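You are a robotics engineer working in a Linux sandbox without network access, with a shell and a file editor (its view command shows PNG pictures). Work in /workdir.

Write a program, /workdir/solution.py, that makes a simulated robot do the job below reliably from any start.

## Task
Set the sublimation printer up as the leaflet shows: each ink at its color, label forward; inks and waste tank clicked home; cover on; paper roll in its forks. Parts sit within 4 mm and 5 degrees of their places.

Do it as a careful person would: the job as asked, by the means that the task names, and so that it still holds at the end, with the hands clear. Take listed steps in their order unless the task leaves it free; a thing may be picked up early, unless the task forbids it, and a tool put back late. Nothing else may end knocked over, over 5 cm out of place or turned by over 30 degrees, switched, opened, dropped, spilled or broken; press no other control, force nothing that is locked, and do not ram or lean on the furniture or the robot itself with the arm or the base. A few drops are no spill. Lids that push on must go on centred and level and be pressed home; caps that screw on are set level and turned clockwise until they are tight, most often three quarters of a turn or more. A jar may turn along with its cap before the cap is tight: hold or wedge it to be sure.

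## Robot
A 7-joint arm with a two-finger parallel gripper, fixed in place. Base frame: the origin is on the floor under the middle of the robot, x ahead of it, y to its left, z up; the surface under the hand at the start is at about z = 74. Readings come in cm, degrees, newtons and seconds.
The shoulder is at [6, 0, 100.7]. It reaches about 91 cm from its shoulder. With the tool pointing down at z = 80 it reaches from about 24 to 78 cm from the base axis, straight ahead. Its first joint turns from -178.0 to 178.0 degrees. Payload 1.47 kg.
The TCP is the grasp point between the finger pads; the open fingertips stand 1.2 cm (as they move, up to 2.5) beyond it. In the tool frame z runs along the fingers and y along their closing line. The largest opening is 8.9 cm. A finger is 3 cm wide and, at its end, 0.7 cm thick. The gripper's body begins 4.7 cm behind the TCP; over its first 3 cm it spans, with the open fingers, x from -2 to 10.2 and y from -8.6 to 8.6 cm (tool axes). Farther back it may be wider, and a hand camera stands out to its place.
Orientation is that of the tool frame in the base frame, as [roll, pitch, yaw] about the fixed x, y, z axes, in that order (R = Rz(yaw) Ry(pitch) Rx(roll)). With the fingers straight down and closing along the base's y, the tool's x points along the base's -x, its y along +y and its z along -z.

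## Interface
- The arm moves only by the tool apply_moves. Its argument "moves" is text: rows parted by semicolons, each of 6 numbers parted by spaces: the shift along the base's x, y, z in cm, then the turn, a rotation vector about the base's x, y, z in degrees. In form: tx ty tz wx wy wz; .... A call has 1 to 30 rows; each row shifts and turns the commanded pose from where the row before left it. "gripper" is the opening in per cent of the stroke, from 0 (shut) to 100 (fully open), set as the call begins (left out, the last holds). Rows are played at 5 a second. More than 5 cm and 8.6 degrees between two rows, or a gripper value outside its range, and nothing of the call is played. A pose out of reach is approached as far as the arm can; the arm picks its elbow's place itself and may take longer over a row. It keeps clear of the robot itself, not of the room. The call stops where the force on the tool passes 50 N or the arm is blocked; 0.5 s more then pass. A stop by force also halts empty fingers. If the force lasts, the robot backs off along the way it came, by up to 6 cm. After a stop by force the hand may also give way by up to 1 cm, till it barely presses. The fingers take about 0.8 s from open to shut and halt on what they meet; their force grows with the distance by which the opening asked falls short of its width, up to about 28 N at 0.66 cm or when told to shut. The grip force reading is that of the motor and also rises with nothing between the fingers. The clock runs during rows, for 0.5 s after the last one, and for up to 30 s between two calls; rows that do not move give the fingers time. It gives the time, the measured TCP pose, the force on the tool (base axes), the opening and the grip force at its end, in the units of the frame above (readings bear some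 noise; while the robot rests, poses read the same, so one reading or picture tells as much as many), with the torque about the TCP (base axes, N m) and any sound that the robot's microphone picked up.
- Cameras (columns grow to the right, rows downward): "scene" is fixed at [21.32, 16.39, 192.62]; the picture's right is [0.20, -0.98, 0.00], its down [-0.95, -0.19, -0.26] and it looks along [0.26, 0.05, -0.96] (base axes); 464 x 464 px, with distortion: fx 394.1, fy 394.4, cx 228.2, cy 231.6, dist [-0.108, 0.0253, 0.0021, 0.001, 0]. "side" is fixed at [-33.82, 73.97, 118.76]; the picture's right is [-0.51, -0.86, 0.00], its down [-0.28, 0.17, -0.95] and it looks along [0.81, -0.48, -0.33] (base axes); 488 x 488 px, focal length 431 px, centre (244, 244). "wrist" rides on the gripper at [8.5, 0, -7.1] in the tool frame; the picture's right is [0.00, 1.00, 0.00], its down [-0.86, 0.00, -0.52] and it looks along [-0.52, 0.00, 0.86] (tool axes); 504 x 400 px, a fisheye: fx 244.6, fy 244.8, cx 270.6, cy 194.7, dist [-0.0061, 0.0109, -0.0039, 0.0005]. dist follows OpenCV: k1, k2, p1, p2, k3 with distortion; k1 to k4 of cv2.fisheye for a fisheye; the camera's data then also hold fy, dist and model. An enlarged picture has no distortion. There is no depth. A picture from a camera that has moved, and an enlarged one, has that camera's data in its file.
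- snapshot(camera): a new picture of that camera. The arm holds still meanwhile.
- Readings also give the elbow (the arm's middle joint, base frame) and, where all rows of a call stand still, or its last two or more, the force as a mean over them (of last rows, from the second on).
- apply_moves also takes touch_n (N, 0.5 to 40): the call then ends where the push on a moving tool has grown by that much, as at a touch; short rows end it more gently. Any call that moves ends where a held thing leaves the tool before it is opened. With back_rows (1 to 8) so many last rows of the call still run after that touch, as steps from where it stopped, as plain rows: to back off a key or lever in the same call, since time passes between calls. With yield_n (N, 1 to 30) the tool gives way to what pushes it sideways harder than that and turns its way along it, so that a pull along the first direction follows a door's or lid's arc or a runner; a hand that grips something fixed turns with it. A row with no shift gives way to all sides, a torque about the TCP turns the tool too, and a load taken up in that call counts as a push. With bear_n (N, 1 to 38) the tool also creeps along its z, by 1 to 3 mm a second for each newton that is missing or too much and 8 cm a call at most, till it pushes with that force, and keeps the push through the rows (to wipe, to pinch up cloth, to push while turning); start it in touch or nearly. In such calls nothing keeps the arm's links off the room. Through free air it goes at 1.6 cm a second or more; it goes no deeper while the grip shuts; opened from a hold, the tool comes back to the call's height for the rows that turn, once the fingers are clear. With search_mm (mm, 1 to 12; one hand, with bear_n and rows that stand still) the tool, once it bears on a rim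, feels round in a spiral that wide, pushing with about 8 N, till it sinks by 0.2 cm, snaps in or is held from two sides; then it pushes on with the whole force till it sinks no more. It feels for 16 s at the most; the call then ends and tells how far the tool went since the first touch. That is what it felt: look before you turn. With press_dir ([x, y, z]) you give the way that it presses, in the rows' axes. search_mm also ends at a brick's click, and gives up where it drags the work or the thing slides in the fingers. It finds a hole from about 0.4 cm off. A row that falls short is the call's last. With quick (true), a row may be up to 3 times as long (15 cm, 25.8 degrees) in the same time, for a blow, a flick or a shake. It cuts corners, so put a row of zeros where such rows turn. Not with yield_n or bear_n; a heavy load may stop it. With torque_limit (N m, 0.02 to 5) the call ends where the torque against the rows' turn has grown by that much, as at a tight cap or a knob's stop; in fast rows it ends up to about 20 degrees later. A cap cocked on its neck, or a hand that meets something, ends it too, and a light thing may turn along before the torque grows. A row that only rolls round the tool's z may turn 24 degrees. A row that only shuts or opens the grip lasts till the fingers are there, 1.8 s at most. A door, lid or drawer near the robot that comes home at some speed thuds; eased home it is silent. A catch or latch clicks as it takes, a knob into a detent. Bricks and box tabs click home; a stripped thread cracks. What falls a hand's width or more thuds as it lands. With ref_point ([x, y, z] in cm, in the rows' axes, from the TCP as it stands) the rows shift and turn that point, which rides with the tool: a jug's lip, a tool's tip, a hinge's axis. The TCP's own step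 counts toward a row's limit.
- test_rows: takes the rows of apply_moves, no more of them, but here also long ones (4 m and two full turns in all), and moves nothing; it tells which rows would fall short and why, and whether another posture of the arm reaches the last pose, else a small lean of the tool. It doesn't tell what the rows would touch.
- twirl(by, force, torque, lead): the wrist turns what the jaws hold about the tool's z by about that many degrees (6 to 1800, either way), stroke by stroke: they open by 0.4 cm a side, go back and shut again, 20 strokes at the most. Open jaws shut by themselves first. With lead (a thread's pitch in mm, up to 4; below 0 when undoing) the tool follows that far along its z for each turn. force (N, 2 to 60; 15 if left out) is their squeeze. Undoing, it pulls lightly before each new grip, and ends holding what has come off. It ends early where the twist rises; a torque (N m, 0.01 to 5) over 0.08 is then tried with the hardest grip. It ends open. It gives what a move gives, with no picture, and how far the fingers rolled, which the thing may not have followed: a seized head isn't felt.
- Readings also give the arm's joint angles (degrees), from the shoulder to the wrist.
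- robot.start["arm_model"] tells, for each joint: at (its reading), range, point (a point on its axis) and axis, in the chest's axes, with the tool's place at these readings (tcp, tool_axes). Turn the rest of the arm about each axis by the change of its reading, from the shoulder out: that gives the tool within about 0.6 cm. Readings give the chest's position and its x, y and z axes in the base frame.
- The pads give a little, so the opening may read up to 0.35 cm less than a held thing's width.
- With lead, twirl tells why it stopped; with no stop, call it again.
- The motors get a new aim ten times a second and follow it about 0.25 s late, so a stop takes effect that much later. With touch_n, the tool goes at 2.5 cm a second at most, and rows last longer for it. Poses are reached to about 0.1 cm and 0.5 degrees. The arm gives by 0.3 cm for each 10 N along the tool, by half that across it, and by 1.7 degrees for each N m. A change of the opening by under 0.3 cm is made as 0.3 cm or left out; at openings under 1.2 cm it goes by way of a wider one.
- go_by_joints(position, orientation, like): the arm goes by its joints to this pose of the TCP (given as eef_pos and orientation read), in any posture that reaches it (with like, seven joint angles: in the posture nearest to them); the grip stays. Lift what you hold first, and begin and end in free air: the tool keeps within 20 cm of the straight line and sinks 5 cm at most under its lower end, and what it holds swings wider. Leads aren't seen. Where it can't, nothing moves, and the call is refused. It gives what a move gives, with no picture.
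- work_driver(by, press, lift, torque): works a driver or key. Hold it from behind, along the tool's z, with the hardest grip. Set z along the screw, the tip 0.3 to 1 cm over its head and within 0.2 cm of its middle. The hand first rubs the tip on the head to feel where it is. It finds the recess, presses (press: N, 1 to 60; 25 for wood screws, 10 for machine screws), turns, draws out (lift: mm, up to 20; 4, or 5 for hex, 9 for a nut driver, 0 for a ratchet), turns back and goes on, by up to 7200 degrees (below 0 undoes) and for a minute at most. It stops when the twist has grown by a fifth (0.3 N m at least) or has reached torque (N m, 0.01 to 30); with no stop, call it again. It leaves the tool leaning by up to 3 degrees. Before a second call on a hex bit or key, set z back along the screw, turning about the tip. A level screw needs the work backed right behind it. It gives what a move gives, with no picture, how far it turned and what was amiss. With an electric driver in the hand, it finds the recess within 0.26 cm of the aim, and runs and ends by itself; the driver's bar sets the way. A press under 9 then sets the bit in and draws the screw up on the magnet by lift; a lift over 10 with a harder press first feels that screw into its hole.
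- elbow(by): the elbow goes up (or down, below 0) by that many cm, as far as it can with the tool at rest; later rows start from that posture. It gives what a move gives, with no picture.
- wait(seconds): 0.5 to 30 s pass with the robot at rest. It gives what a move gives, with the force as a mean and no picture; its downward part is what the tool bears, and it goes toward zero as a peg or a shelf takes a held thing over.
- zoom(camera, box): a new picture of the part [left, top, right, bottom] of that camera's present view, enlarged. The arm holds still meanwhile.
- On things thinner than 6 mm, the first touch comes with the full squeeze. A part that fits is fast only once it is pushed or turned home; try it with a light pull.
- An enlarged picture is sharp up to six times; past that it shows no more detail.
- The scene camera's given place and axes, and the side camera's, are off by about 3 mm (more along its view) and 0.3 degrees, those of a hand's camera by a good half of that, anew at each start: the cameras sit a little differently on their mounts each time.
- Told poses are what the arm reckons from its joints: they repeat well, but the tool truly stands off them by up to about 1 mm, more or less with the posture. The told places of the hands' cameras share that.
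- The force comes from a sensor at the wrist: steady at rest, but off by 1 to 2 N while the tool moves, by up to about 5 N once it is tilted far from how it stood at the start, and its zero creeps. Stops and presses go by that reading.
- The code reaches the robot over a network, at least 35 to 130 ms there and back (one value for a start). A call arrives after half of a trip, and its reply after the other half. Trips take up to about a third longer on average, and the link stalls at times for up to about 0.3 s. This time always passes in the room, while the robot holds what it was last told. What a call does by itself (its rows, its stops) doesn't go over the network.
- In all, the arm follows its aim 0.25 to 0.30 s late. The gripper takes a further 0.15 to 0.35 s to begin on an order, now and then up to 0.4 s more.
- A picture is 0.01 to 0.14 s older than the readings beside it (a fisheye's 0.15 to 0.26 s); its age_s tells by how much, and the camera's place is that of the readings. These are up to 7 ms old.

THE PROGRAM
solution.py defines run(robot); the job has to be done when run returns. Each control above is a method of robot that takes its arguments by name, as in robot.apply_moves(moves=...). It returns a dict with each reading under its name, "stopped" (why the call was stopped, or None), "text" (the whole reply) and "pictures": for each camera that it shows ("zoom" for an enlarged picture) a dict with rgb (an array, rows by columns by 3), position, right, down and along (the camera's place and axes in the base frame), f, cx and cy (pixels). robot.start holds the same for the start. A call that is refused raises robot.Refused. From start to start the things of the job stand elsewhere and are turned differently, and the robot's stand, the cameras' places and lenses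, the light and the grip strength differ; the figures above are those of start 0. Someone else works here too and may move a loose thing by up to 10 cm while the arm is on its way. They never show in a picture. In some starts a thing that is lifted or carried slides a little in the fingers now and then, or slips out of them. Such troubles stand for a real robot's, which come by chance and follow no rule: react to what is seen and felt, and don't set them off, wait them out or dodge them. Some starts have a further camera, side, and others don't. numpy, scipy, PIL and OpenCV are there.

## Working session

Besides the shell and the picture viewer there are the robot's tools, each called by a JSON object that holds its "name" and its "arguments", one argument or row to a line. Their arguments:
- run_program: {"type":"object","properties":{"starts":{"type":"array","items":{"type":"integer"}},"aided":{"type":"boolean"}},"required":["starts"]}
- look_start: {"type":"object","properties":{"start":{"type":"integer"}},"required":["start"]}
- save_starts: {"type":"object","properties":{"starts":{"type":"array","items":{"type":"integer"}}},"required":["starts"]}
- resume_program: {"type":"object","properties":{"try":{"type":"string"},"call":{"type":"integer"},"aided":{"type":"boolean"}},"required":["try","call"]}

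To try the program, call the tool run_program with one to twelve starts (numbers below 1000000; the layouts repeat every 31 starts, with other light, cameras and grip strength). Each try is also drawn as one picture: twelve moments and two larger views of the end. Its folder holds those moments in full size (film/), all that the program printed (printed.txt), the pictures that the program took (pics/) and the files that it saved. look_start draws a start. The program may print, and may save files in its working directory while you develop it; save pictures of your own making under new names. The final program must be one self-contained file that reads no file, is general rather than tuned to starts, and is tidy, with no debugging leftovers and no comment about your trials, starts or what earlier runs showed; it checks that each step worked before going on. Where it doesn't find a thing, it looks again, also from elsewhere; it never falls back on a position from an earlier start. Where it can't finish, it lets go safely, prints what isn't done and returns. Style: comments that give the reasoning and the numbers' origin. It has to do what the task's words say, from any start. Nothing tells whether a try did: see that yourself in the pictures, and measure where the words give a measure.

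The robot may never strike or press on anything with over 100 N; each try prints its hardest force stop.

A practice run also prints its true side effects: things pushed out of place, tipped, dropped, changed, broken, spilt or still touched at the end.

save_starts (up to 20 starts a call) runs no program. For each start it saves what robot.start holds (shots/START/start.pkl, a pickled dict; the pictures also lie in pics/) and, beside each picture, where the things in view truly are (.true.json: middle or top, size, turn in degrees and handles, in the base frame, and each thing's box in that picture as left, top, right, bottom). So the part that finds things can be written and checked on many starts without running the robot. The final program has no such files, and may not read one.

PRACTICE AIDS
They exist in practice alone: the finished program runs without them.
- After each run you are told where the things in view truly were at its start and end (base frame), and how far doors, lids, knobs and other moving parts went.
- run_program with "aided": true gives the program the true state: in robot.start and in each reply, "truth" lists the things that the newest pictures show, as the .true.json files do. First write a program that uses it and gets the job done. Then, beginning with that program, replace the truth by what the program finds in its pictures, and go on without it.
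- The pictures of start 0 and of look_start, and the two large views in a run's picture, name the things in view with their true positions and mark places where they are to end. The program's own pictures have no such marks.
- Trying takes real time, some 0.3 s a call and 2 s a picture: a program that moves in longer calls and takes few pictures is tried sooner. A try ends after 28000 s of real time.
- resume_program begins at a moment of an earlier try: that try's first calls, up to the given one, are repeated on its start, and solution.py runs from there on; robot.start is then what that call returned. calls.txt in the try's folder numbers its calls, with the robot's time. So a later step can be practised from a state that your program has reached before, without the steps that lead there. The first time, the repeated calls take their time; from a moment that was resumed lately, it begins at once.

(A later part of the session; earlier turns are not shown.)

{"name": "run_program", "arguments": {
  "starts": [62,63,64,65,72,75]
}}

```text
start 62: the program ran to its end; ended at 756 s after 475 calls; force stops 0; side effects: none; picture: runs/027_start62/film.png
truly, at the start (base frame, cm): ink bay cover middle [38.6, 59.6, 76.9], turned -84.0 degrees; transfer paper roll middle [62.7, 5.3, 76.8], turned 36.0 degrees; waste ink tank middle [82.5, -1.1, 76.9], turned -116.0 degrees; black ink cartridge middle [24.4, 49.9, 75.1], turned 142.0 degrees; cyan ink cartridge middle [30.3, 18.0, 75.1], turned -127.0 degrees; magenta ink cartridge middle [24.6, 25.8, 75.1], turned -1.0 degrees; yellow ink cartridge middle [38.5, 11.8, 75.1], turned -120.0 degrees; sublimation printer middle [47.6, 27.8, 81.8], turned -45.0 degrees
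truly, at the end (base frame, cm): ink bay cover middle [37.3, 30.7, 87.7], turned -45.0 degrees; transfer paper roll middle [52.6, 33.0, 88.2], turned 135.0 degrees; waste ink tank middle [52.8, 15.3, 84.4], turned 135.0 degrees; black ink cartridge middle [34.2, 33.9, 85.0], turned -45.0 degrees; cyan ink cartridge middle [36.3, 31.7, 85.0], turned -45.0 degrees; magenta ink cartridge middle [38.4, 29.6, 85.0], turned -45.0 degrees; yellow ink cartridge middle [40.5, 27.5, 85.0], turned -45.0 degrees
The printer is set up.

start 63: the program ran to its end; ended at 583 s after 382 calls; force stops 0; side effects: none; picture: runs/027_start63/film.png
truly, at the start (base frame, cm): ink bay cover middle [40.6, 50.4, 76.9], turned 137.0 degrees; transfer paper roll middle [72.8, -7.6, 77.7], turned 72.0 degrees; waste ink tank middle [54.0, -3.3, 76.9], turned -88.0 degrees; black ink cartridge middle [23.1, 41.7, 75.1], turned -28.0 degrees; cyan ink cartridge middle [21.9, 29.0, 75.1], turned 173.0 degrees; magenta ink cartridge middle [35.9, 39.9, 75.1], turned -13.0 degrees; yellow ink cartridge middle [30.6, 19.6, 75.1], turned -37.0 degrees; sublimation printer middle [54.7, 20.7, 81.8], turned -45.0 degrees
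truly, at the end (base frame, cm): ink bay cover middle [44.4, 23.6, 87.7], turned 135.0 degrees; transfer paper roll middle [59.8, 25.7, 88.2], turned 135.0 degrees; waste ink tank middle [59.8, 8.2, 84.4], turned -45.0 degrees; black ink cartridge middle [41.2, 26.8, 85.0], turned -45.0 degrees; cyan ink cartridge middle [43.3, 24.7, 85.0], turned -46.0 degrees; magenta ink cartridge middle [45.5, 22.6, 85.0], turned -45.0 degrees; yellow ink cartridge middle [47.6, 20.4, 85.0], turned -45.0 degrees
The printer is set up.

start 64: the program ran to its end; ended at 677 s after 432 calls; force stops 0; side effects: none; picture: runs/027_start64/film.png
truly, at the start (base frame, cm): ink bay cover middle [67.1, 3.9, 76.9], turned 141.0 degrees; transfer paper roll middle [50.6, -62.9, 77.7], turned -1.0 degrees; waste ink tank middle [53.1, -51.2, 76.9], turned 79.0 degrees; black ink cartridge middle [58.0, 16.4, 75.1], turned 28.0 degrees; cyan ink cartridge middle [35.4, 3.9, 75.1], turned 65.0 degrees; magenta ink cartridge middle [46.2, 14.4, 75.1], turned 147.0 degrees; yellow ink cartridge middle [35.1, -9.1, 75.1], turned -102.0 degrees; sublimation printer middle [53.3, -24.0, 81.8], turned -90.0 degrees
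truly, at the end (base frame, cm): ink bay cover middle [48.0, -14.7, 87.7], turned 90.0 degrees; transfer paper roll middle [60.5, -24.0, 88.2], turned 90.0 degrees; waste ink tank middle [48.1, -36.5, 84.4], turned 90.0 degrees; black ink cartridge middle [48.1, -10.2, 85.0], turned -90.0 degrees; cyan ink cartridge middle [48.1, -13.2, 85.0], turned -90.0 degrees; magenta ink cartridge middle [48.1, -16.2, 85.1], turned -90.0 degrees; yellow ink cartridge middle [48.1, -19.2, 85.0], turned -90.0 degrees
The printer is set up.

start 65: the program ran to its end; ended at 743 s after 479 calls; force stops 0; side effects: none; picture: runs/027_start65/film.png
truly, at the start (base frame, cm): ink bay cover middle [54.5, -5.5, 76.9], turned -36.0 degrees; transfer paper roll middle [8.3, -70.9, 77.7], turned -40.0 degrees; waste ink tank middle [18.2, -58.8, 76.9], turned 130.0 degrees; black ink cartridge middle [39.7, -9.9, 75.1], turned 109.0 degrees; cyan ink cartridge middle [62.5, -36.2, 75.1], turned 45.0 degrees; magenta ink cartridge middle [54.2, -20.6, 75.1], turned -7.0 degrees; yellow ink cartridge middle [70.3, -25.1, 75.1], turned 82.0 degrees; sublimation printer middle [34.9, -40.5, 81.8], turned -135.0 degrees; roll cradle middle [8.3, -70.9, 75.1], turned -130.0 degrees
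truly, at the end (base frame, cm): ink bay cover middle [37.7, -30.2, 87.7], turned -135.0 degrees; transfer paper roll middle [40.0, -45.6, 88.2], turned 45.0 degrees; waste ink tank middle [22.3, -45.7, 84.4], turned 45.0 degrees; black ink cartridge middle [40.9, -27.1, 85.1], turned -134.0 degrees; cyan ink cartridge middle [38.8, -29.2, 85.0], turned -136.0 degrees; magenta ink cartridge middle [36.7, -31.3, 85.1], turned -135.0 degrees; yellow ink cartridge middle [34.6, -33.4, 85.0], turned -135.0 degrees
The printer is set up.

start 72: the program ran to its end; ended at 568 s after 388 calls; force stops 0; side effects: none; picture: runs/027_start72/film.png
truly, at the start (base frame, cm): ink bay cover middle [30.3, 63.9, 76.9], turned 71.0 degrees; transfer paper roll middle [81.2, 15.6, 77.7], turned 44.0 degrees; waste ink tank middle [65.4, 12.5, 76.9], turned 170.0 degrees; black ink cartridge middle [11.2, 59.6, 75.1], turned 156.0 degrees; cyan ink cartridge middle [32.8, 23.8, 75.1], turned -127.0 degrees; magenta ink cartridge middle [13.0, 48.1, 75.1], turned 38.0 degrees; yellow ink cartridge middle [23.5, 45.2, 75.1], turned -1.0 degrees; sublimation printer middle [47.6, 34.9, 81.8], turned -45.0 degrees
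truly, at the end (base frame, cm): ink bay cover middle [37.4, 37.8, 87.7], turned 135.0 degrees; transfer paper roll middle [52.6, 40.0, 88.2], turned 135.0 degrees; waste ink tank middle [52.7, 22.4, 84.4], turned 135.0 degrees; black ink cartridge middle [34.2, 40.9, 85.0], turned -45.0 degrees; cyan ink cartridge middle [36.3, 38.8, 85.0], turned -45.0 degrees; magenta ink cartridge middle [38.4, 36.7, 85.0], turned -45.0 degrees; yellow ink cartridge middle [40.5, 34.6, 85.1], turned -45.0 degrees
The printer is set up.

start 75: the program ran to its end; ended at 834 s after 509 calls; force stops 0; side effects: none; picture: runs/027_start75/film.png
truly, at the start (base frame, cm): ink bay cover middle [39.7, 63.5, 76.9], turned 63.0 degrees; transfer paper roll middle [73.2, -6.5, 77.7], turned 21.0 degrees; waste ink tank middle [43.0, 7.1, 76.9], turned -19.0 degrees; black ink cartridge middle [26.2, 38.2, 75.1], turned 68.0 degrees; cyan ink cartridge middle [21.8, 49.8, 75.1], turned -119.0 degrees; magenta ink cartridge middle [21.5, 26.7, 75.1], turned -61.0 degrees; yellow ink cartridge middle [34.0, 46.3, 75.1], turned 139.0 degrees; sublimation printer middle [51.1, 24.3, 81.8], turned -45.0 degrees
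truly, at the end (base frame, cm): ink bay cover middle [40.9, 27.2, 87.7], turned -45.0 degrees; transfer paper roll middle [56.1, 29.5, 88.2], turned 135.0 degrees; waste ink tank middle [56.3, 11.7, 84.4], turned -45.0 degrees; black ink cartridge middle [37.7, 30.3, 85.0], turned -46.0 degrees; cyan ink cartridge middle [39.8, 28.2, 85.1], turned -45.0 degrees; magenta ink cartridge middle [41.9, 26.1, 85.0], turned -45.0 degrees; yellow ink cartridge middle [44.0, 24.0, 85.1], turned -45.0 degrees
black ink: the hand met something on its way down
black ink: the held thing left the tool; the commanded pose is now the measured one
cover: the held thing left the tool; the commanded pose is now the measured one
The printer is set up.
```

{"name": "run_program", "arguments": {
  "starts": [70,73,77,79,80,81]
}}

```text
start 70: the program ran to its end; ended at 808 s after 504 calls; force stops 0; side effects: none; picture: runs/028_start70/film.png
truly, at the start (base frame, cm): ink bay cover middle [46.8, 59.2, 76.9], turned -28.0 degrees; transfer paper roll middle [89.6, 7.2, 77.7], turned 63.0 degrees; waste ink tank middle [67.2, 1.4, 76.9], turned 59.0 degrees; black ink cartridge middle [29.2, 36.6, 75.1], turned -53.0 degrees; cyan ink cartridge middle [25.4, 49.1, 75.1], turned 161.0 degrees; magenta ink cartridge middle [37.1, 52.6, 75.1], turned 116.0 degrees; yellow ink cartridge middle [42.2, 23.1, 75.1], turned -2.0 degrees; sublimation printer middle [58.2, 31.3, 81.8], turned -45.0 degrees
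truly, at the end (base frame, cm): ink bay cover middle [47.7, 59.5, 76.9], turned -31.0 degrees; transfer paper roll middle [89.6, 7.2, 77.7], turned 63.0 degrees; waste ink tank middle [67.2, 1.4, 76.9], turned 59.0 degrees; black ink cartridge middle [44.8, 37.4, 85.0], turned -45.0 degrees; cyan ink cartridge middle [46.9, 35.3, 85.0], turned -45.0 degrees; magenta ink cartridge middle [49.0, 33.2, 85.1], turned -45.0 degrees; yellow ink cartridge middle [51.1, 31.0, 85.0], turned -45.0 degrees
black ink: it isn't in the fingers
cyan ink: stopped in row 4: the held thing left the tool; the commanded pose is now the measured one
cover: stopped in row 4: the held thing left the tool; the commanded pose is now the measured one
cover: there is no way to take it
cover: there is no way to take it
cover: there is no way to take it
cover: there is no way to take it
cover: there is no way to take it
cover: there is no way to take it
cover: there is no way to take it
cover: there is no way to take it
cover: there is no way to take it
Not done: cover, waste tank, paper roll

start 73: the program ran to its end; ended at 634 s after 421 calls; force stops 0; side effects: none; picture: runs/028_start73/film.png
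truly, at the start (base frame, cm): ink bay cover middle [38.5, 52.7, 76.9], turned -45.0 degrees; transfer paper roll middle [81.3, 6.3, 77.7], turned 47.0 degrees; waste ink tank middle [59.6, -1.5, 76.9], turned -62.0 degrees; black ink cartridge middle [18.4, 37.8, 75.1], turned -69.0 degrees; cyan ink cartridge middle [34.7, 38.6, 75.1], turned 65.0 degrees; magenta ink cartridge middle [37.0, 21.1, 75.1], turned 36.0 degrees; yellow ink cartridge middle [26.1, 47.0, 75.1], turned -10.0 degrees; sublimation printer middle [58.2, 24.3, 81.8], turned -45.0 degrees
truly, at the end (base frame, cm): ink bay cover middle [47.9, 27.2, 87.7], turned -45.0 degrees; transfer paper roll middle [63.4, 29.3, 88.2], turned 135.0 degrees; waste ink tank middle [63.4, 11.8, 84.4], turned -45.0 degrees; black ink cartridge middle [44.7, 30.3, 85.0], turned -45.0 degrees; cyan ink cartridge middle [46.9, 28.2, 85.0], turned -45.0 degrees; magenta ink cartridge middle [49.0, 26.1, 85.0], turned -45.0 degrees; yellow ink cartridge middle [51.1, 24.0, 85.0], turned -46.0 degrees
The printer is set up.

start 77: the program ran to its end; ended at 949 s after 753 calls; force stops 0; side effects: none; picture: runs/028_start77/film.png
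truly, at the start (base frame, cm): ink bay cover middle [38.6, 71.3, 76.9], turned -76.0 degrees; transfer paper roll middle [65.8, 17.2, 76.8], turned -148.0 degrees; waste ink tank middle [46.3, 9.9, 76.9], turned -132.0 degrees; black ink cartridge middle [11.7, 52.7, 75.1], turned 109.0 degrees; cyan ink cartridge middle [27.0, 30.7, 75.1], turned -97.0 degrees; magenta ink cartridge middle [21.2, 57.1, 75.1], turned -60.0 degrees; yellow ink cartridge middle [31.4, 54.4, 75.1], turned -105.0 degrees; sublimation printer middle [47.6, 34.9, 81.8], turned -45.0 degrees; roll cradle middle [72.0, 8.4, 75.1], turned -45.0 degrees
truly, at the end (base frame, cm): ink bay cover middle [40.2, 77.4, 76.9], turned -78.0 degrees; transfer paper roll middle [65.8, 17.2, 76.8], turned -148.0 degrees; waste ink tank middle [46.3, 9.9, 76.9], turned -132.0 degrees; black ink cartridge middle [34.1, 40.9, 85.0], turned -45.0 degrees; cyan ink cartridge middle [36.2, 38.8, 85.0], turned -45.0 degrees; magenta ink cartridge middle [38.4, 36.7, 85.0], turned -45.0 degrees; yellow ink cartridge middle [40.5, 34.6, 85.0], turned -45.0 degrees
cover: the hand met something on its way down
cover: it isn't where it was
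cover: it isn't where it was
cover: it isn't where it was
cover: it isn't where it was
cover: it isn't to be seen
cover: it isn't where it was
cover: it isn't where it was
cover: it isn't where it was
cover: it isn't where it was
Not done: cover, waste tank, paper roll

start 79: the program ran to its end; ended at 1942 s after 1230 calls; force stops 0; side effects: none; picture: runs/028_start79/film.png
truly, at the start (base frame, cm): ink bay cover middle [64.5, 23.6, 76.9], turned 113.0 degrees; transfer paper roll middle [48.4, -45.0, 77.7], turned 7.0 degrees; waste ink tank middle [50.2, -29.7, 76.9], turned 69.0 degrees; black ink cartridge middle [30.7, 12.0, 75.1], turned -10.0 degrees; cyan ink cartridge middle [46.7, 34.8, 75.1], turned 71.0 degrees; magenta ink cartridge middle [38.4, 31.7, 75.1], turned 83.0 degrees; yellow ink cartridge middle [51.9, 24.1, 75.1], turned -130.0 degrees; sublimation printer middle [48.3, -4.0, 81.8], turned -90.0 degrees
truly, at the end (base frame, cm): ink bay cover middle [43.2, 5.2, 87.7], turned 90.0 degrees; transfer paper roll middle [48.4, -45.0, 77.7], turned 7.0 degrees; waste ink tank middle [50.2, -29.7, 76.9], turned 69.0 degrees; black ink cartridge middle [43.1, 9.8, 85.0], turned -90.0 degrees; cyan ink cartridge middle [43.1, 6.8, 85.0], turned -90.0 degrees; magenta ink cartridge middle [43.1, 3.8, 85.0], turned -90.0 degrees; yellow ink cartridge middle [43.1, 0.8, 85.0], turned -90.0 degrees
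black ink: it isn't in the fingers
black ink: the held thing left the tool; the commanded pose is now the measured one
magenta ink: the held thing left the tool; the commanded pose is now the measured one
yellow ink: stopped in row 4: the held thing left the tool; the commanded pose is now the measured one
yellow ink: stopped in row 3: the held thing left the tool; the commanded pose is now the measured one
cover: stopped in row 4: the held thing left the tool; the commanded pose is now the measured one
cover: it isn't where it was
cover: it isn't to be seen
cover: it isn't where it was
cover: it isn't where it was
cover: it isn't where it was
cover: it isn't where it was
cover: it isn't where it was
cover: it isn't to be seen
cover: it isn't where it was
Not done: cover, waste tank, paper roll

start 80: the program ran to its end; ended at 661 s after 449 calls; force stops 0; side effects: none; picture: runs/028_start80/film.png
truly, at the start (base frame, cm): ink bay cover middle [25.8, 63.7, 76.9], turned -5.0 degrees; transfer paper roll middle [77.1, 19.4, 77.7], turned 54.0 degrees; waste ink tank middle [56.4, 18.0, 76.9], turned 32.0 degrees; black ink cartridge middle [23.8, 34.0, 75.1], turned -72.0 degrees; cyan ink cartridge middle [20.0, 50.0, 75.1], turned -101.0 degrees; magenta ink cartridge middle [5.2, 48.1, 75.1], turned 82.0 degrees; yellow ink cartridge middle [9.6, 57.7, 75.1], turned -8.0 degrees; sublimation printer middle [44.0, 38.4, 81.8], turned -45.0 degrees
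truly, at the end (base frame, cm): ink bay cover middle [33.7, 41.3, 87.7], turned -45.0 degrees; transfer paper roll middle [49.1, 43.6, 88.2], turned 135.0 degrees; waste ink tank middle [49.2, 25.9, 84.4], turned 135.0 degrees; black ink cartridge middle [30.6, 44.5, 85.0], turned -45.0 degrees; cyan ink cartridge middle [32.7, 42.4, 85.0], turned -45.0 degrees; magenta ink cartridge middle [34.9, 40.2, 85.0], turned -45.0 degrees; yellow ink cartridge middle [37.0, 38.1, 85.0], turned -44.0 degrees
cover: it isn't in the fingers
The printer is set up.

start 81: the program ran to its end; ended at 711 s after 459 calls; force stops 0; side effects: none; picture: runs/028_start81/film.png
truly, at the start (base frame, cm): ink bay cover middle [71.7, 29.1, 76.9], turned 110.0 degrees; transfer paper roll middle [59.3, -40.7, 77.7], turned 9.0 degrees; waste ink tank middle [68.4, -29.3, 76.9], turned -123.0 degrees; black ink cartridge middle [65.8, 18.1, 75.1], turned -150.0 degrees; cyan ink cartridge middle [39.0, -7.5, 75.1], turned -175.0 degrees; magenta ink cartridge middle [40.2, 2.9, 75.1], turned -70.0 degrees; yellow ink cartridge middle [59.9, 27.2, 75.1], turned -135.0 degrees; sublimation printer middle [58.3, -4.0, 81.8], turned -90.0 degrees; roll cradle middle [59.3, -40.7, 75.1], turned -81.0 degrees
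truly, at the end (base frame, cm): ink bay cover middle [53.1, 5.2, 87.7], turned 90.0 degrees; transfer paper roll middle [65.5, -3.9, 88.2], turned 90.0 degrees; waste ink tank middle [53.1, -16.5, 84.4], turned -90.0 degrees; black ink cartridge middle [53.1, 9.8, 85.0], turned -90.0 degrees; cyan ink cartridge middle [53.1, 6.8, 85.0], turned -90.0 degrees; magenta ink cartridge middle [53.1, 3.8, 85.0], turned -90.0 degrees; yellow ink cartridge middle [53.1, 0.8, 85.0], turned -90.0 degrees
The printer is set up.
```

```bash
cd /workdir; for r in 70 77 79; do echo "== $r"; grep -n -m1 "ADVANCE cover" runs/028_start$r/log.txt; done; t=$(grep -m1 "ADVANCE cover" runs/028_start70/log.txt | awk -F'[][]' '{print $2}'); awk -F'[][]' -v a=$t '$2>=a' runs/028_start70/log.txt | grep -v "survey [bcmywp][lyaea][aalsgp]\|match waste\|match paper\|match cradle" | cut -c1-170 | head -50
```

```text
== 70
254:[542] ADVANCE cover
== 77
184:[483] ADVANCE cover
== 79
329:[609] ADVANCE cover
[542] ADVANCE cover
[547]   match cover v51 level 0.90 [ -27.83   11.55   -0.06   -0.01    0.27 -162.86]
[547]   match cover v51 loose 0.91 [ -27.86   11.55   -0.11    0.21    0.33 -162.83]
[547] TAKE cover
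[547] PLAN cover 17 cost 2.7 w 6.8 lean 15/15 drop 0.0 home [ 61.  64.  -4.  39. -12.  77.  91.] [ 49.  14.  -5. 103. -15.  63.  97.]
[559]   match cover v52 level 0.95 [ -27.87   11.56   -0.11    0.19    0.27 -162.77]
[559]   match cover v52 loose 0.94 [ -27.87   11.56   -0.11    0.27    0.26 -162.77]
[572]     apply_moves z 84.95 F [ 0.6 -0.6  0. ] w 3.04  stopped in row 4: the held thing left th
[572] >>> cover: stopped in row 4: the held thing left the tool; the commanded pose is now the measured one
[572] RECOVER 
[575] SURVEY
[579]   printer v53 0.87 [ 0.   -0.18  0.    0.   -0.01  0.24]
[579]   match cover v54 level 0.96 [ -27.34   12.53    0.     -0.11    0.07 -166.  ]
[579]   match cover v55 level 0.94 [ -27.35   12.53    0.     -0.1     0.03 -165.97]
[579]   survey cover [ -27.34   12.53    0.     -0.11    0.07 -166.  ]
[579]   survey cradle [ 39.16   5.01   0.    -0.08  -0.09 106.21]
[579] ADVANCE cover
[590]   match cover v60 level 0.90 [ -27.35   12.4    -0.08   -0.09    0.12 -166.2 ]
[590]   match cover v60 loose 0.86 [ -27.39   12.42   -0.14    0.1     0.12 -166.16]
[590] TAKE cover
[590] PLAN cover 0
[590] >>> cover: there is no way to take it
[590] RECOVER 
[612] SURVEY
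[616]   printer v61 0.87 [ 0.01 -0.18  0.    0.   -0.01  0.24]
[616]   match cover v63 level 0.94 [ -27.36   12.55   -0.08   -0.07    0.08 -166.  ]
[616]   match cover v63 loose 0.94 [ -27.33   12.47    0.2    -0.24   -0.01 -165.96]
[616]   survey cover [ -27.35   12.4    -0.08   -0.09    0.12 -166.2 ]
[616]   survey cradle [ 39.16   5.01   0.    -0.08  -0.09 106.21]
[616] ADVANCE cover
[625]   match cover v68 level 0.90 [ -27.36   12.42   -0.14   -0.05    0.14 -166.17]
[625]   match cover v68 loose 0.90 [ -27.37   12.42   -0.16    0.08    0.13 -166.16]
[625] TAKE cover
[625] PLAN cover 0
[625] >>> cover: there is no way to take it
[625] RECOVER 
[637] SURVEY
[640]   printer v69 0.87 [ 0.01 -0.18  0.    0.   -0.01  0.24]
[640]   match cover v71 level 0.94 [ -27.36   12.57   -0.13   -0.03    0.12 -166.05]
[640]   match cover v71 loose 0.94 [ -27.32   12.47    0.21   -0.24    0.13 -166.  ]
[640]   survey cover [ -27.36   12.42   -0.14   -0.05    0.14 -166.17]
[640]   survey cradle [ 39.16   5.01   0.    -0.08  -0.09 106.21]
[640] ADVANCE cover
[648]   match cover v76 level 0.91 [ -27.37   12.41   -0.14    0.01    0.14 -166.16]
[648]   match cover v76 loose 0.91 [ -27.37   12.4    -0.14    0.11    0.14 -166.16]
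[648] TAKE cover
[648] PLAN cover 0
[648] >>> cover: there is no way to take it
[648] RECOVER 
[660] SURVEY
```

```bash
cd /workdir; t=$(grep -m1 "ADVANCE cover" runs/028_start77/log.txt | awk -F'[][]' '{print $2}'); awk -F'[][]' -v a=$t '$2>=a' runs/028_start77/log.txt | grep -E "cover|SURVEY|TAKE|stopped|travel" | cut -c1-150 | head -70
```

```text
[483] ADVANCE cover
[490]   match cover v36 level 0.89 [-32.11  19.38  -0.08  -0.02   0.23 149.23]
[490]   match cover v36 loose 0.89 [-32.16  19.39  -0.16  -0.03   0.13 149.06]
[490] TAKE cover
[490] PLAN cover 10 cost 3.3 w 6.8 lean 30/30 drop 0.0 home [ 62.  64.  -1.  43.  26.  52. -55.] [  35.    7.    5.  115.   33.   65. -110.]
[506]   match cover v37 level 0.90 [-32.15  19.38  -0.13  -0.11   0.28 148.99]
[506]   match cover v37 loose 0.91 [-32.14  19.39  -0.14  -0.29   0.28 149.  ]
[513]     apply_moves z 80.16 F [-1.3  0.1  1.8] w 8.44  stopped in row 3: the force on the tool 
[513] >>> cover: the hand met something on its way down
[516] SURVEY
[522]   NOT confirmed cover
[522]   survey cover None
[522] ADVANCE cover
[522] SURVEY
[526]   survey cover None
[546]   match cover v55 level 0.33 [-25.83   0.4    3.4   90.     0.07  89.59]
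[546]   match cover v55 level 0.33 [-25.83   0.16   3.4   89.95   0.09  89.67]
[550]   match cover v56 level 0.27 [12.85 16.79  6.5   0.04 -1.    0.  ]
[550]   match cover v56 level 0.31 [12.37 16.7   6.5  -0.08 -1.   -0.  ]
[553]   match cover v57 level 0.34 [29.82 -7.11  6.5  -0.25  0.97 -0.  ]
[553]   match cover v57 level 0.36 [29.75 -7.29  6.5  -0.16  0.99 -0.  ]
[561]   match cover v59 level 0.58 [ 19.59 -27.91   6.5   -0.24   0.97  -0.  ]
[561]   match cover v59 level 0.57 [ 18.98 -28.47   6.5   -0.24   0.97  -0.  ]
[566]   NOT confirmed cover
[566] >>> cover: it isn't where it was
[568] SURVEY
[569]   survey cover None
[569] ADVANCE cover
[569] SURVEY
[569]   survey cover None
[580]   match cover v75 level 0.26 [-4.37 14.79  6.5  -0.95 -0.32  0.  ]
[580]   match cover v75 level 0.29 [-3.61 13.37  6.5  -1.   -0.08  0.  ]
[593]   match cover v78 level 0.33 [-25.84  -0.73   3.4   89.98   0.07  89.72]
[593]   match cover v78 level 0.32 [-25.84  -0.63   3.4   89.9    0.05  89.93]
[597]   match cover v79 level 0.45 [17.74  5.41  3.4  90.05  0.01 79.56]
[597]   match cover v79 level 0.50 [17.62  5.53  3.4  90.07 -0.01 74.84]
[600]   match cover v80 level 0.29 [30.29 -3.46  6.5  -0.57 -0.82  0.  ]
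[600]   match cover v80 level 0.33 [30.2  -3.12  6.5  -0.53 -0.85 -0.  ]
[608]   match cover v82 level 0.47 [ 20.11 -27.5    6.5   -0.24   0.97  -0.  ]
[608]   match cover v82 level 0.57 [ 20.05 -27.63   6.5   -0.     1.    -0.  ]
[614]   NOT confirmed cover
[614] >>> cover: it isn't where it was
[615] SURVEY
[617]   survey cover None
[617] ADVANCE cover
[617] SURVEY
[620]   survey cover None
[641]   match cover v101 level 0.32 [-25.83   1.     3.4   90.01   0.07  89.53]
[641]   match cover v101 level 0.30 [-25.82   1.69   3.4   89.99   0.09  89.47]
[645]   match cover v102 level 0.47 [17.72  5.36  3.4  90.05 -0.   79.65]
[645]   match cover v102 level 0.46 [17.66  5.51  3.4  90.08 -0.03 74.9 ]
[651]   match cover v103 level 0.31 [18.21  6.28  3.4  90.05 -0.01 74.23]
[651]   match cover v103 loose 0.35 [17.97  5.94  3.33 92.38  1.36 79.8 ]
[651]   NOT confirmed cover
[651] >>> cover: it isn't where it was
[652] SURVEY
[656]   survey cover None
[656] ADVANCE cover
[656] SURVEY
[656]   survey cover None
[674]   match cover v120 level 0.27 [-12.15  15.59   6.49  -0.84  -0.54   0.  ]
[674]   match cover v120 level 0.34 [-12.03  14.39   6.5   -0.95  -0.32   0.  ]
[678]   match cover v121 level 0.26 [-24.23   1.53   3.4   90.05   0.04  90.04]
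[678]   match cover v121 level 0.27 [-24.24   0.91   3.41  90.05   0.02  90.09]
[682]   match cover v122 level 0.31 [17.94  6.34  3.4  90.04  0.04 79.81]
[682]   match cover v122 level 0.49 [17.5   5.28  3.4  90.05 -0.04 85.75]
[691]   NOT confirmed cover
[691] >>> cover: it isn't where it was
[693] SURVEY
[696]   survey cover None
```

```bash
cd /workdir; t=$(grep -m1 "ADVANCE cover" runs/028_start79/log.txt | awk -F'[][]' '{print $2}'); awk -F'[][]' -v a=$t '$2>=a' runs/028_start79/log.txt | grep -E "cover|SURVEY|TAKE|stopped|travel|carried|in hand|SET_|apply|SEARCH" | cut -c1-150 | head -50
```

```text
[609] ADVANCE cover
[616]   match cover v73 level 0.85 [ -27.86   16.56   -0.04   -0.03    0.14 -157.05]
[616]   match cover v73 loose 0.86 [ -27.86   16.55   -0.05    0.06    0.44 -157.12]
[616] TAKE cover
[616] PLAN cover 72 cost 1.8 w 1.3 lean 0/0 drop 0.0 home [18. 33.  6. 74. -3. 73. 91.] [  8. -20.   0. 134.   0.  66.  98.]
[628]   match cover v74 level 0.80 [ -27.92   16.58   -0.13    0.21    0.08 -156.77]
[628]   match cover v74 loose 0.79 [ -27.99   16.56   -0.22    0.46   -0.31 -156.75]
[644] SET_DOWN 
[651]     carried (-24, 12, 21) (-20, 8, 27) (-17, 3, 27) (-13, -1, 27) (-9, -5, 27) (-9, -5, 24)
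[652]   in hand v75 [ -0.54  -0.04   0.1    0.04 -10.28   0.35] w 1.33
[654]     carried (-10, -5, 24)
[660]     apply_moves z 92.83 F [ 0.5  0.4 -1.5] w 1.28  stopped in row 21: the force on the tool
[666]     apply_moves z 91.98 F [0.4 0.2 0. ] w 1.33  stopped in row 3: it sank and bears agai
[666]     SEARCH [0.22, 0.15, -0.81] stopped in row 3: it sank and bears again, or is held from two sides; the commanded pose is now the measured one
[669] ADVANCE cover
[673]   match cover v76 loose 0.89 [ -9.25  -4.71  10.6   -0.03   0.17 179.59]
[673]   offset cover [ 0.06  0.5  -0.1 ] 0.4 deg
[673] TAKE cover
[673] PLAN cover 71 cost 1.8 w 1.3 lean 0/0 drop 0.0 home [  8. -19.   0. 132.  -0.  66.  98.] [  8. -20.   0. 134.   0.  66.  98.]
[682]   match cover v77 loose 0.78 [ -9.47  -4.7   10.66  -1.19   0.62 179.44]
[695] SET_DOWN 
[696]     carried (-9, -5, 24)
[697]   in hand v78 [0. 0. 0. 0. 0. 0.] w 1.33
[704]     apply_moves z 92.74 F [0.7 0.  0. ] w 1.28  stopped in row 22: the force on the tool
[710]     apply_moves z 91.89 F [-0.1  0.9  0.4] w 1.28  stopped in row 3: it sank and bears agai
[710]     SEARCH [0.38, 0.16, -0.81] stopped in row 3: it sank and bears again, or is held from two sides; the commanded pose is now the measured one
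[713] ADVANCE cover
[717]   match cover v79 loose 0.91 [ -9.48  -4.66  10.63  -0.1   -0.15 179.55]
[717]   offset cover [-0.16  0.55 -0.07] 0.5 deg
[717] TAKE cover
[717] PLAN cover 68 cost 1.7 w 1.3 lean 0/0 drop 0.0 home [  8. -19.   0. 132.   0.  66.  98.] [  8. -20.   0. 134.   0.  66.  98.]
[726]   match cover v80 loose 0.89 [ -9.46  -4.65  10.65  -0.25   0.05 179.55]
[738] SET_DOWN 
[739]     carried (-9, -5, 24)
[740]   in hand v81 [0. 0. 0. 0. 0. 0.] w 1.33
[748]     apply_moves z 92.63 F [0.2 0.7 0.3] w 1.28  stopped in row 22: the force on the tool
[755]     apply_moves z 91.81 F [-0.1  0.7  0.6] w 1.28  stopped in row 3: it sank and bears agai
[755]     SEARCH [0.25, 0.15, -0.82] stopped in row 3: it sank and bears again, or is held from two sides; the commanded pose is now the measured one
[758] ADVANCE cover
[762]   match cover v82 loose 0.90 [ -9.57  -4.72  10.51  -0.15   0.23 179.75]
[762]   offset cover [-0.26  0.49 -0.19] 0.4 deg
[762] TAKE cover
[762] PLAN cover 68 cost 1.8 w 1.3 lean 0/0 drop 0.0 home [  8. -19.   0. 133.  -0.  66.  99.] [  8. -20.   0. 134.   0.  66.  98.]
[771]   match cover v83 loose 0.87 [ -9.51  -4.73  10.57  -0.16   0.33 179.67]
[784] SET_DOWN 
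[785]     carried (-9, -5, 24)
[786]   in hand v84 [0. 0. 0. 0. 0. 0.] w 1.28
[792]     apply_moves z 93.08 F [0.4 0.6 0.2] w 1.28  stopped in row 20: the force on the tool
[799]     apply_moves z 92.44 F [ 1.   0.5 -1.5] w 1.28  stopped in row 3: it sank and bears agai
[799]     SEARCH [0.22, 0.04, -0.58] stopped in row 3: it sank and bears again, or is held from two sides; the commanded pose is now the measured one
```

```bash
cd /workdir; grep -E "printer |offset|SEARCH|>>>" runs/028_start79/log.txt | cut -c1-150 | head -60; cat tools/show.py
```

```text
[3]   printer v0 0.85 [ 48.15  -3.86  73.92   0.01  -0.01 -89.97]
[9]   printer v1 0.88 [ 0.45  0.35  0.04  0.01  0.   -0.04]
[13]   printer v2 0.94 [-0.09  0.01  0.05  0.03 -0.01 -0.31]
[20]   printer v3 0.83 [-0.29 -0.44 -0.09 -0.01 -0.02  0.29]
[20] printer [ 47.96  -4.15  74.16  -0.04  -0.07 -89.9 ] mount [-0.03  0.06 -0.24  0.06  0.23 -0.08] ['black ink', 'cyan ink', 'magenta ink', 'yellow 
[23]   printer v4 0.79 [-0.3   0.16 -0.18  0.02 -0.02  0.02]
[76] >>> black ink: it isn't in the fingers
[84]   printer v13 0.78 [-0.3   0.16 -0.18  0.02 -0.02  0.02]
[129] >>> black ink: the held thing left the tool; the commanded pose is now the measured one
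[133]   printer v22 0.79 [-0.3   0.16 -0.18  0.02 -0.02  0.01]
[210]     SEARCH [0.25, -0.15, -2.45] stopped in row 3: it sank and bears again, or is held from two sides; the commanded pose is now the measured one
[219]   offset black ink [-0.13  0.4   1.81] 1.9 deg
[219]   offset black ink [-0.13  0.4   1.81] 1.9 deg
[294]     SEARCH [0.35, -0.11, -2.56] stopped in row 3: it sank and bears again, or is held from two sides; the commanded pose is now the measured one
[302]   offset cyan ink [-0.17  0.23  1.85] 5.7 deg
[302]   offset cyan ink [-0.17  0.23  1.85] 5.7 deg
[352] >>> magenta ink: the held thing left the tool; the commanded pose is now the measured one
[358]   printer v39 0.79 [-0.33  0.16 -0.15  0.02 -0.01  0.05]
[408]     SEARCH [0.26, 0.15, -2.06] stopped in row 3: it sank and bears again, or is held from two sides; the commanded pose is now the measured one
[417]   offset magenta ink [-0.03  0.17  2.4 ] 1.9 deg
[417]   offset magenta ink [-0.03  0.17  2.4 ] 1.9 deg
[468] >>> yellow ink: stopped in row 4: the held thing left the tool; the commanded pose is now the measured one
[474]   printer v52 0.79 [-0.33  0.16 -0.15  0.02 -0.01  0.06]
[522] >>> yellow ink: stopped in row 3: the held thing left the tool; the commanded pose is now the measured one
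[526]   printer v62 0.79 [-0.33  0.16 -0.15  0.02 -0.01  0.06]
[582]     SEARCH [0.28, -0.07, -1.81] stopped in row 3: it sank and bears again, or is held from two sides; the commanded pose is now the measured one
[590]   offset yellow ink [-0.22  0.54  2.68] 3.6 deg
[590]   offset yellow ink [-0.22  0.54  2.68] 3.6 deg
[666]     SEARCH [0.22, 0.15, -0.81] stopped in row 3: it sank and bears again, or is held from two sides; the commanded pose is now the measured one
[673]   offset cover [ 0.06  0.5  -0.1 ] 0.4 deg
[710]     SEARCH [0.38, 0.16, -0.81] stopped in row 3: it sank and bears again, or is held from two sides; the commanded pose is now the measured one
[717]   offset cover [-0.16  0.55 -0.07] 0.5 deg
[755]     SEARCH [0.25, 0.15, -0.82] stopped in row 3: it sank and bears again, or is held from two sides; the commanded pose is now the measured one
[762]   offset cover [-0.26  0.49 -0.19] 0.4 deg
[799]     SEARCH [0.22, 0.04, -0.58] stopped in row 3: it sank and bears again, or is held from two sides; the commanded pose is now the measured one
[806]   offset cover [-0.25  0.46 -0.16] 0.3 deg
[845]     SEARCH [0.2, 0.26, -0.82] stopped in row 3: it sank and bears again, or is held from two sides; the commanded pose is now the measured one
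[852]   offset cover [-0.37  0.49 -0.14] 0.4 deg
[890]     SEARCH [0.11, 0.16, -0.79] stopped in row 3: it sank and bears again, or is held from two sides; the commanded pose is now the measured one
[897]   offset cover [-0.25  0.45 -0.14] 0.5 deg
[936]     SEARCH [0.36, 0.23, -0.81] stopped in row 3: it sank and bears again, or is held from two sides; the commanded pose is now the measured one
[943]   offset cover [-0.23  0.55  0.06] 1.0 deg
[982]     SEARCH [0.26, 0.15, -0.81] stopped in row 3: it sank and bears again, or is held from two sides; the commanded pose is now the measured one
[989]   offset cover [-0.28  0.42 -0.14] 0.5 deg
[1027]     SEARCH [0.43, 0.12, -0.82] stopped in row 3: it sank and bears again, or is held from two sides; the commanded pose is now the measured one
[1034]   offset cover [-0.26  0.58 -0.13] 0.9 deg
[1071]     SEARCH [0.31, 0.14, -0.82] stopped in row 3: it sank and bears again, or is held from two sides; the commanded pose is now the measured one
[1078]   offset cover [-0.27  0.58 -0.16] 0.5 deg
[1115]     SEARCH [0.18, 0.06, -0.78] stopped in row 3: it sank and bears again, or is held from two sides; the commanded pose is now the measured one
[1122]   offset cover [-0.35  0.49 -0.07] 0.5 deg
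[1162]     SEARCH [0.26, 0.13, -0.81] stopped in row 3: it sank and bears again, or is held from two sides; the commanded pose is now the measured one
[1169]   offset cover [-0.26  0.49 -0.17] 0.4 deg
[1206]     SEARCH [0.22, 0.09, -0.82] stopped in row 3: it sank and bears again, or is held from two sides; the commanded pose is now the measured one
[1212]   offset cover [-0.16  0.41 -0.06] 0.4 deg
[1252]     SEARCH [0.11, 0.24, -0.76] stopped in row 3: it sank and bears again, or is held from two sides; the commanded pose is now the measured one
[1260]   offset cover [-0.41  0.42 -0.15] 0.4 deg
[1282] >>> cover: stopped in row 4: the held thing left the tool; the commanded pose is now the measured one
[1286]   printer v117 0.76 [-0.33  0.15 -0.14  0.02 -0.01  0.09]
[1299]   printer v124 0.76 [-0.33  0.16 -0.13  0.02 -0.01  0.09]
[1371] >>> cover: it isn't where it was
"""show.py run [view numbers...] -> /tmp/a.png"""
exec(open('/workdir/tools/lib.py').read())
def mkbox(h,f): return Box(*[(-a,a) for a in h],f)
def load_view(r):
    return View(dict(f=r['f'],cx=r['cx'],cy=r['cy'],rgb=cv2.imdecode(r['jpg'],1)),r['camera'],[mkbox(*b) for b in r['blinds']])
def views_of(run): return pickle.load(open(glob.glob(f'/workdir/runs/{run}*/views.pkl')[0] if not os.path.exists(f'/workdir/runs/{run}/views.pkl') else f'/workdir/runs/{run}/views.pkl','rb'))
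if __name__=='__main__' and len(sys.argv)>1 and 'show' in sys.argv[0]:
    V=views_of(sys.argv[1]); ns=[]
    for a in sys.argv[2:]: ns+=list(range(int(a.split('-')[0]),min(len(V),int(a.split('-')[-1])+1)))
    ns=ns or range(len(V)); ims=[]
    size=504 if len(ns)<=6 else 400 if len(ns)<=16 else 260 if len(ns)<=42 else 200
    for n in ns:
        r=V[n]; v=load_view(r); best={}
        for k,name,sc,P in r['marks']:
            if sc>best.get(name,(0.25,))[0]: best[name]=(sc,k,P)
        im=(255*(cv2.imdecode(r['jpg'],1)/255.)**0.75).astype(np.uint8)
        im=draw(v,[(globals()[k].shape,P,(0,255,0) if sc>.45 else (255,0,0)) for sc,k,P in best.values()],im)
        im=cv2.resize(im,(size,size),interpolation=cv2.INTER_AREA)
        cv2.putText(im,f"{n} "+' '.join(f"{a[:3]}{b[0]:.2f}" for a,b in best.items()),(2,13),0,.42,(255,255,0),1,cv2.LINE_AA); ims.append(im)
    save('/tmp/a.png',mont(ims,min(len(ims),1850//size)))
```

```bash
cd /workdir; for r in runs/02[3-8]_*; do echo -n "$(basename $r) "; grep -m1 "\] printer \[" $r/log.txt | sed -E "s/\['black.*//" | cut -c1-140; done; echo; grep -h "offset cover" runs/02[3-8]_*/log.txt | wc -l;  for r in runs/02[3-8]_*; do echo -n "$(basename $r) "; grep "offset cover" $r/log.txt | sed -E 's/.*offset cover//' | head -4 | tr '\n' ' '; echo; done
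```

```text
023_start12 [24] printer [ 47.57  27.74  74.01  -0.04  -0.06 -44.96] mount [-0.04 -0.25 -0.09  0.01  0.08  0.05] 
023_start14 [22] printer [ 58.1   24.06  74.08   0.02   0.05 -45.09] mount [-0.   -0.2  -0.15  0.18 -0.25  0.05] 
023_start16 [20] printer [ 44.08  38.32  73.98  -0.06  -0.03 -45.13] mount [-0.03 -0.19 -0.04 -0.12 -0.    0.05] 
023_start23 [18] printer [ 58.23  31.35  74.03  -0.05  -0.01 -45.04] mount [-0.1   0.12 -0.02 -0.01  0.07 -0.01] 
023_start24 [15] printer [ 47.58  34.86  74.03  -0.04  -0.02 -45.07] mount [-0.07 -0.08 -0.02 -0.11 -0.02  0.13] 
023_start25 [22] printer [ 53.28  -3.99  74.06  -0.03   0.09 -90.04] mount [ 0.04  0.03  0.05 -0.14 -0.15  0.01] 
024_start37 [22] printer [ 40.5   34.92  74.01   0.02   0.   -44.84] mount [ 0.04  0.06 -0.08  0.1  -0.12 -0.21] 
024_start38 [25] printer [ 47.6   27.85  73.87  -0.07  -0.01 -44.92] mount [ 0.14 -0.01 -0.15 -0.04  0.   -0.03] 
024_start58 [25] printer [ 51.11  31.32  73.89  -0.07   0.04 -45.17] mount [ 0.18  0.08 -0.48 -0.02 -0.07  0.05] 
024_start59 [28] printer [ 53.49  -9.01  73.98   0.04   0.01 -90.14] mount [-0.11 -0.11  0.18 -0.2   0.29  0.05] 
024_start60 [43] printer [ 48.29 -24.04  74.19  -0.04  -0.02 -90.08] mount [-0.18  0.    0.22 -0.02  0.03  0.02] 
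024_start61 [18] printer [ 48.31  -4.    73.99  -0.02  -0.02 -89.98] mount [ 0.1  -0.26 -0.08  0.21  0.04  0.14] 
025_start5 026_start35 [27] printer [ 63.3  -19.04  73.86  -0.     0.01 -90.04] mount [ 0.05 -0.01 -0.21 -0.03  0.12  0.03] 
026_start40 [29] printer [ 48.3  -18.98  73.97   0.03   0.09 -89.89] mount [-0.    0.18 -0.42  0.09  0.08 -0.16] 
026_start5 [20] printer [ 65.25  31.37  73.97  -0.03   0.02 -45.04] mount [ 0.2   0.06 -0.2   0.04 -0.   -0.04] 
026_start57 [35] printer [ 48.27 -19.    74.19  -0.05  -0.01 -89.97] mount [-0.16  0.02  0.02 -0.09  0.06 -0.02] 
027_start62 [24] printer [ 47.52  27.74  74.11  -0.16   0.01 -45.23] mount [ 0.03 -0.07 -0.32 -0.01 -0.12  0.35] 
027_start63 [20] printer [ 54.65  20.72  73.97  -0.03  -0.03 -44.99] mount [0.02 0.04 0.15 0.14 0.09 0.16] 
027_start64 [35] printer [ 53.24 -24.1   74.18  -0.02   0.07 -90.03] mount [-0.05 -0.08 -0.01  0.07  0.05 -0.07] 
027_start65 [18] printer [  34.73  -40.45   74.15   -0.05    0.08 -135.22] mount [ 0.05 -0.11  0.02  0.09 -0.03  0.08] 
027_start72 [16] printer [ 47.6   34.82  74.09   0.02   0.02 -45.17] mount [-0.3  -0.01 -0.03 -0.01 -0.02 -0.02] 
027_start75 [25] printer [ 51.04  24.36  74.12  -0.     0.06 -44.88] mount [ 0.16  0.13 -0.31  0.05 -0.01 -0.18] 
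028_start70 [19] printer [ 58.14  31.27  74.01  -0.1    0.09 -45.18] mount [-0.12  0.05  0.21 -0.13  0.05 -0.09] 
028_start73 [17] printer [ 58.19  24.29  74.05  -0.07  -0.05 -45.02] mount [ 0.14  0.06 -0.23  0.05  0.16  0.08] 
028_start77 [19] printer [ 47.62  34.87  74.04   0.02  -0.06 -45.14] mount [ 0.04 -0.13  0.04 -0.03  0.19  0.06] 
028_start79 [20] printer [ 47.96  -4.15  74.16  -0.04  -0.07 -89.9 ] mount [-0.03  0.06 -0.24  0.06  0.23 -0.08] 
028_start80 [20] printer [ 43.98  38.52  74.02  -0.01  -0.04 -44.85] mount [ 0.18  0.02 -0.12 -0.04  0.13  0.05] 
028_start81 [25] printer [ 58.4   -4.07  74.02  -0.06   0.02 -90.09] mount [-0.04 -0.31  0.05 -0.02  0.11  0.12] 

64
023_start12  [-0.02 -0.04 -0.05] 0.3 deg  [-0.04 -0.08  0.01] 0.4 deg 
023_start14  [ 0.02  0.04 -0.04] 0.2 deg  [-0.01  0.01  0.04] 0.4 deg 
023_start16  [-0.05 -0.01  0.01] 0.3 deg  [ 0.07  0.1  -0.12] 0.2 deg 
023_start23  [ 0.33  0.23 -0.35] 1.4 deg  [ 0.08  0.   -0.06] 0.4 deg  [ 0.18 -0.07 -0.23] 0.6 deg 
023_start24  [0.1  0.07 0.03] 0.4 deg  [ 0.12  0.16 -0.08] 0.1 deg 
023_start25  [-0.09  0.   -0.09] 0.5 deg  [-0.07 -0.01 -0.1 ] 0.5 deg 
024_start37  [-0.07  0.08  0.04] 0.4 deg  [-0.07 -0.   -0.01] 0.5 deg 
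024_start38  [-0.1   0.08 -0.05] 0.5 deg  [-0.45  0.07 -0.27] 1.0 deg  [-0.03  0.09 -0.06] 0.4 deg 
024_start58  [ 0.13  0.05 -0.12] 0.4 deg  [ 0.02 -0.11 -0.03] 0.5 deg 
024_start59  [ 0.16 -0.09 -0.26] 0.4 deg  [-0.04 -0.11 -0.37] 1.3 deg 
024_start60  [ 0.01  0.12 -0.21] 2.7 deg  [ 0.24 -0.01 -0.09] 0.3 deg 
024_start61  [ 0.15 -0.06 -0.18] 0.4 deg  [-0.09 -0.19 -0.4 ] 1.4 deg 
025_start5 
026_start35  [-0.03  0.02 -0.12] 0.3 deg  [-0.09  0.04 -0.21] 0.4 deg 
026_start40  [-0.06  0.01 -0.17] 0.4 deg  [-0.05  0.02 -0.18] 0.4 deg 
026_start5 
026_start57  [-0.08  0.06 -0.17] 0.8 deg  [ 0.16  0.01 -0.24] 0.8 deg 
027_start62  [-0.04  0.03 -0.19] 1.1 deg  [ 0.17 -0.01 -0.06] 0.3 deg 
027_start63  [ 0.04 -0.02 -0.1 ] 0.3 deg  [ 0.04 -0.05 -0.11] 0.4 deg 
027_start64  [ 0.02 -0.06 -0.07] 0.5 deg  [ 0.09 -0.11 -0.17] 0.6 deg 
027_start65  [ 0.11 -0.14 -0.03] 0.3 deg  [ 0.14 -0.02 -0.15] 0.2 deg 
027_start72  [0.04 0.05 0.  ] 0.5 deg  [0.05 0.08 0.01] 0.4 deg 
027_start75  [ 0.03  0.03 -0.04] 0.4 deg  [ 0.2   0.09 -0.05] 0.4 deg 
028_start70 
028_start73  [-0.05 -0.07  0.01] 0.3 deg  [-0.02 -0.03 -0.03] 0.2 deg 
028_start77 
028_start79  [ 0.06  0.5  -0.1 ] 0.4 deg  [-0.16  0.55 -0.07] 0.5 deg  [-0.26  0.49 -0.19] 0.4 deg  [-0.25  0.46 -0.16] 0.3 deg 
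028_start80  [-0.14  0.1  -0.05] 0.5 deg  [-0.03  0.03 -0.09] 0.2 deg 
028_start81  [ 0.04  0.08 -0.14] 0.5 deg  [-0.04 -0.14 -0.19] 0.2 deg grep: runs/025_start5/log.txt: No such file or directory
grep: runs/025_start5/log.txt: No such file or directory
```

```bash
cd /workdir; cat tools/lib.py; python tools/show.py 028_start79 1-3
```

```text
import glob, json, pickle, time, sys, os
for _f in sorted(glob.glob('/workdir/src/[1-9]*.py')):
    exec(compile(open(_f).read(), _f, 'exec'))
def load_pic(path):
    j=json.load(open(path[:-4]+'.json')); j=j.get('camera',j)
    j['rgb']=cv2.imread(path)[...,::-1].copy(); return j
def truth(s):
    th={}
    for f in glob.glob(f'/workdir/shots/{s%31}/pics/*.true.json'):
        for t in json.load(open(f))['things']: th[t['name']]=t
    return th
def true_printer(s):
    t=truth(s).get('sublimation printer',dict(centre=[0,0],yaw=0)); return shift(*t['centre'][:2],74)@turn(Z,t['yaw'])
def save(f,im): cv2.imwrite(f,np.clip(im,0,255).astype(np.uint8)[...,::-1])
def mont(ims,n):
    h=max(i.shape[0] for i in ims); w=max(i.shape[1] for i in ims)
    M=np.zeros((h*((len(ims)+n-1)//n),w*n,3),np.uint8)
    for k,i in enumerate(ims): M[(k//n)*h:(k//n)*h+i.shape[0],(k%n)*w:(k%n)*w+i.shape[1]]=i if i.ndim==3 else i[...,None]
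    return M
def draw(view,items,im=None,text=''):
    im=np.clip(view.rgb,0,255).astype(np.uint8).copy() if im is None else im
    for shape,P,col in items:
        pts,_=shape.seen_from(apply(inverse(P),view.eye)); pts=apply(P,pts); pts=pts[view.sees(pts)]
        for u in view.pixels(apply(inverse(view.camera),pts)): cv2.circle(im,(int((u[0]-.5)*8),int((u[1]-.5)*8)),8,col,-1,cv2.LINE_AA,3)
    if text: cv2.putText(im,text,(4,16),0,.5,(255,255,0),1,cv2.LINE_AA)
    return im
PRINTERS={13:(51.08,24.26,-45),15:(47.55,34.8,-45),26:(48.28,-18.99,-90),2:(53.6,-23.93,-90),12:(47.34,27.14,-45)}
NAMES={'black ink':'black ink cartridge','cyan ink':'cyan ink cartridge','magenta ink':'magenta ink cartridge','yellow ink':'yellow ink cartridge','cover':'ink bay cover','waste tank':'waste ink tank','paper roll':'transfer paper roll','cradle':'roll cradle'}
def true_pose(name,t):
    c=np.array(t['centre'])
    if 'ink'==name[-3:]: return shift(c)@turn(Z,t['yaw'])@turn(Y,-90)@shift(0,0,-3.5)
    if name=='paper roll': return shift(c)@turn(Z,t['yaw'])
    if name=='cradle': return shift(c[0],c[1],74)@turn(Z,t['yaw']+90)
    return shift(c[0],c[1],74)@turn(Z,t['yaw'])
class FakeRobot:
    class Refused(Exception): pass
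    def __init__(s,n): s.start=pickle.load(open(f'/workdir/shots/{n}/start.pkl','rb'))
def printer_of(s):
    s%=31
    if s in PRINTERS: x,y,a=PRINTERS[s]; return shift(x,y,74)@turn(Z,a)
    return true_printer(s) if 'sublimation printer' in truth(s) else None
```

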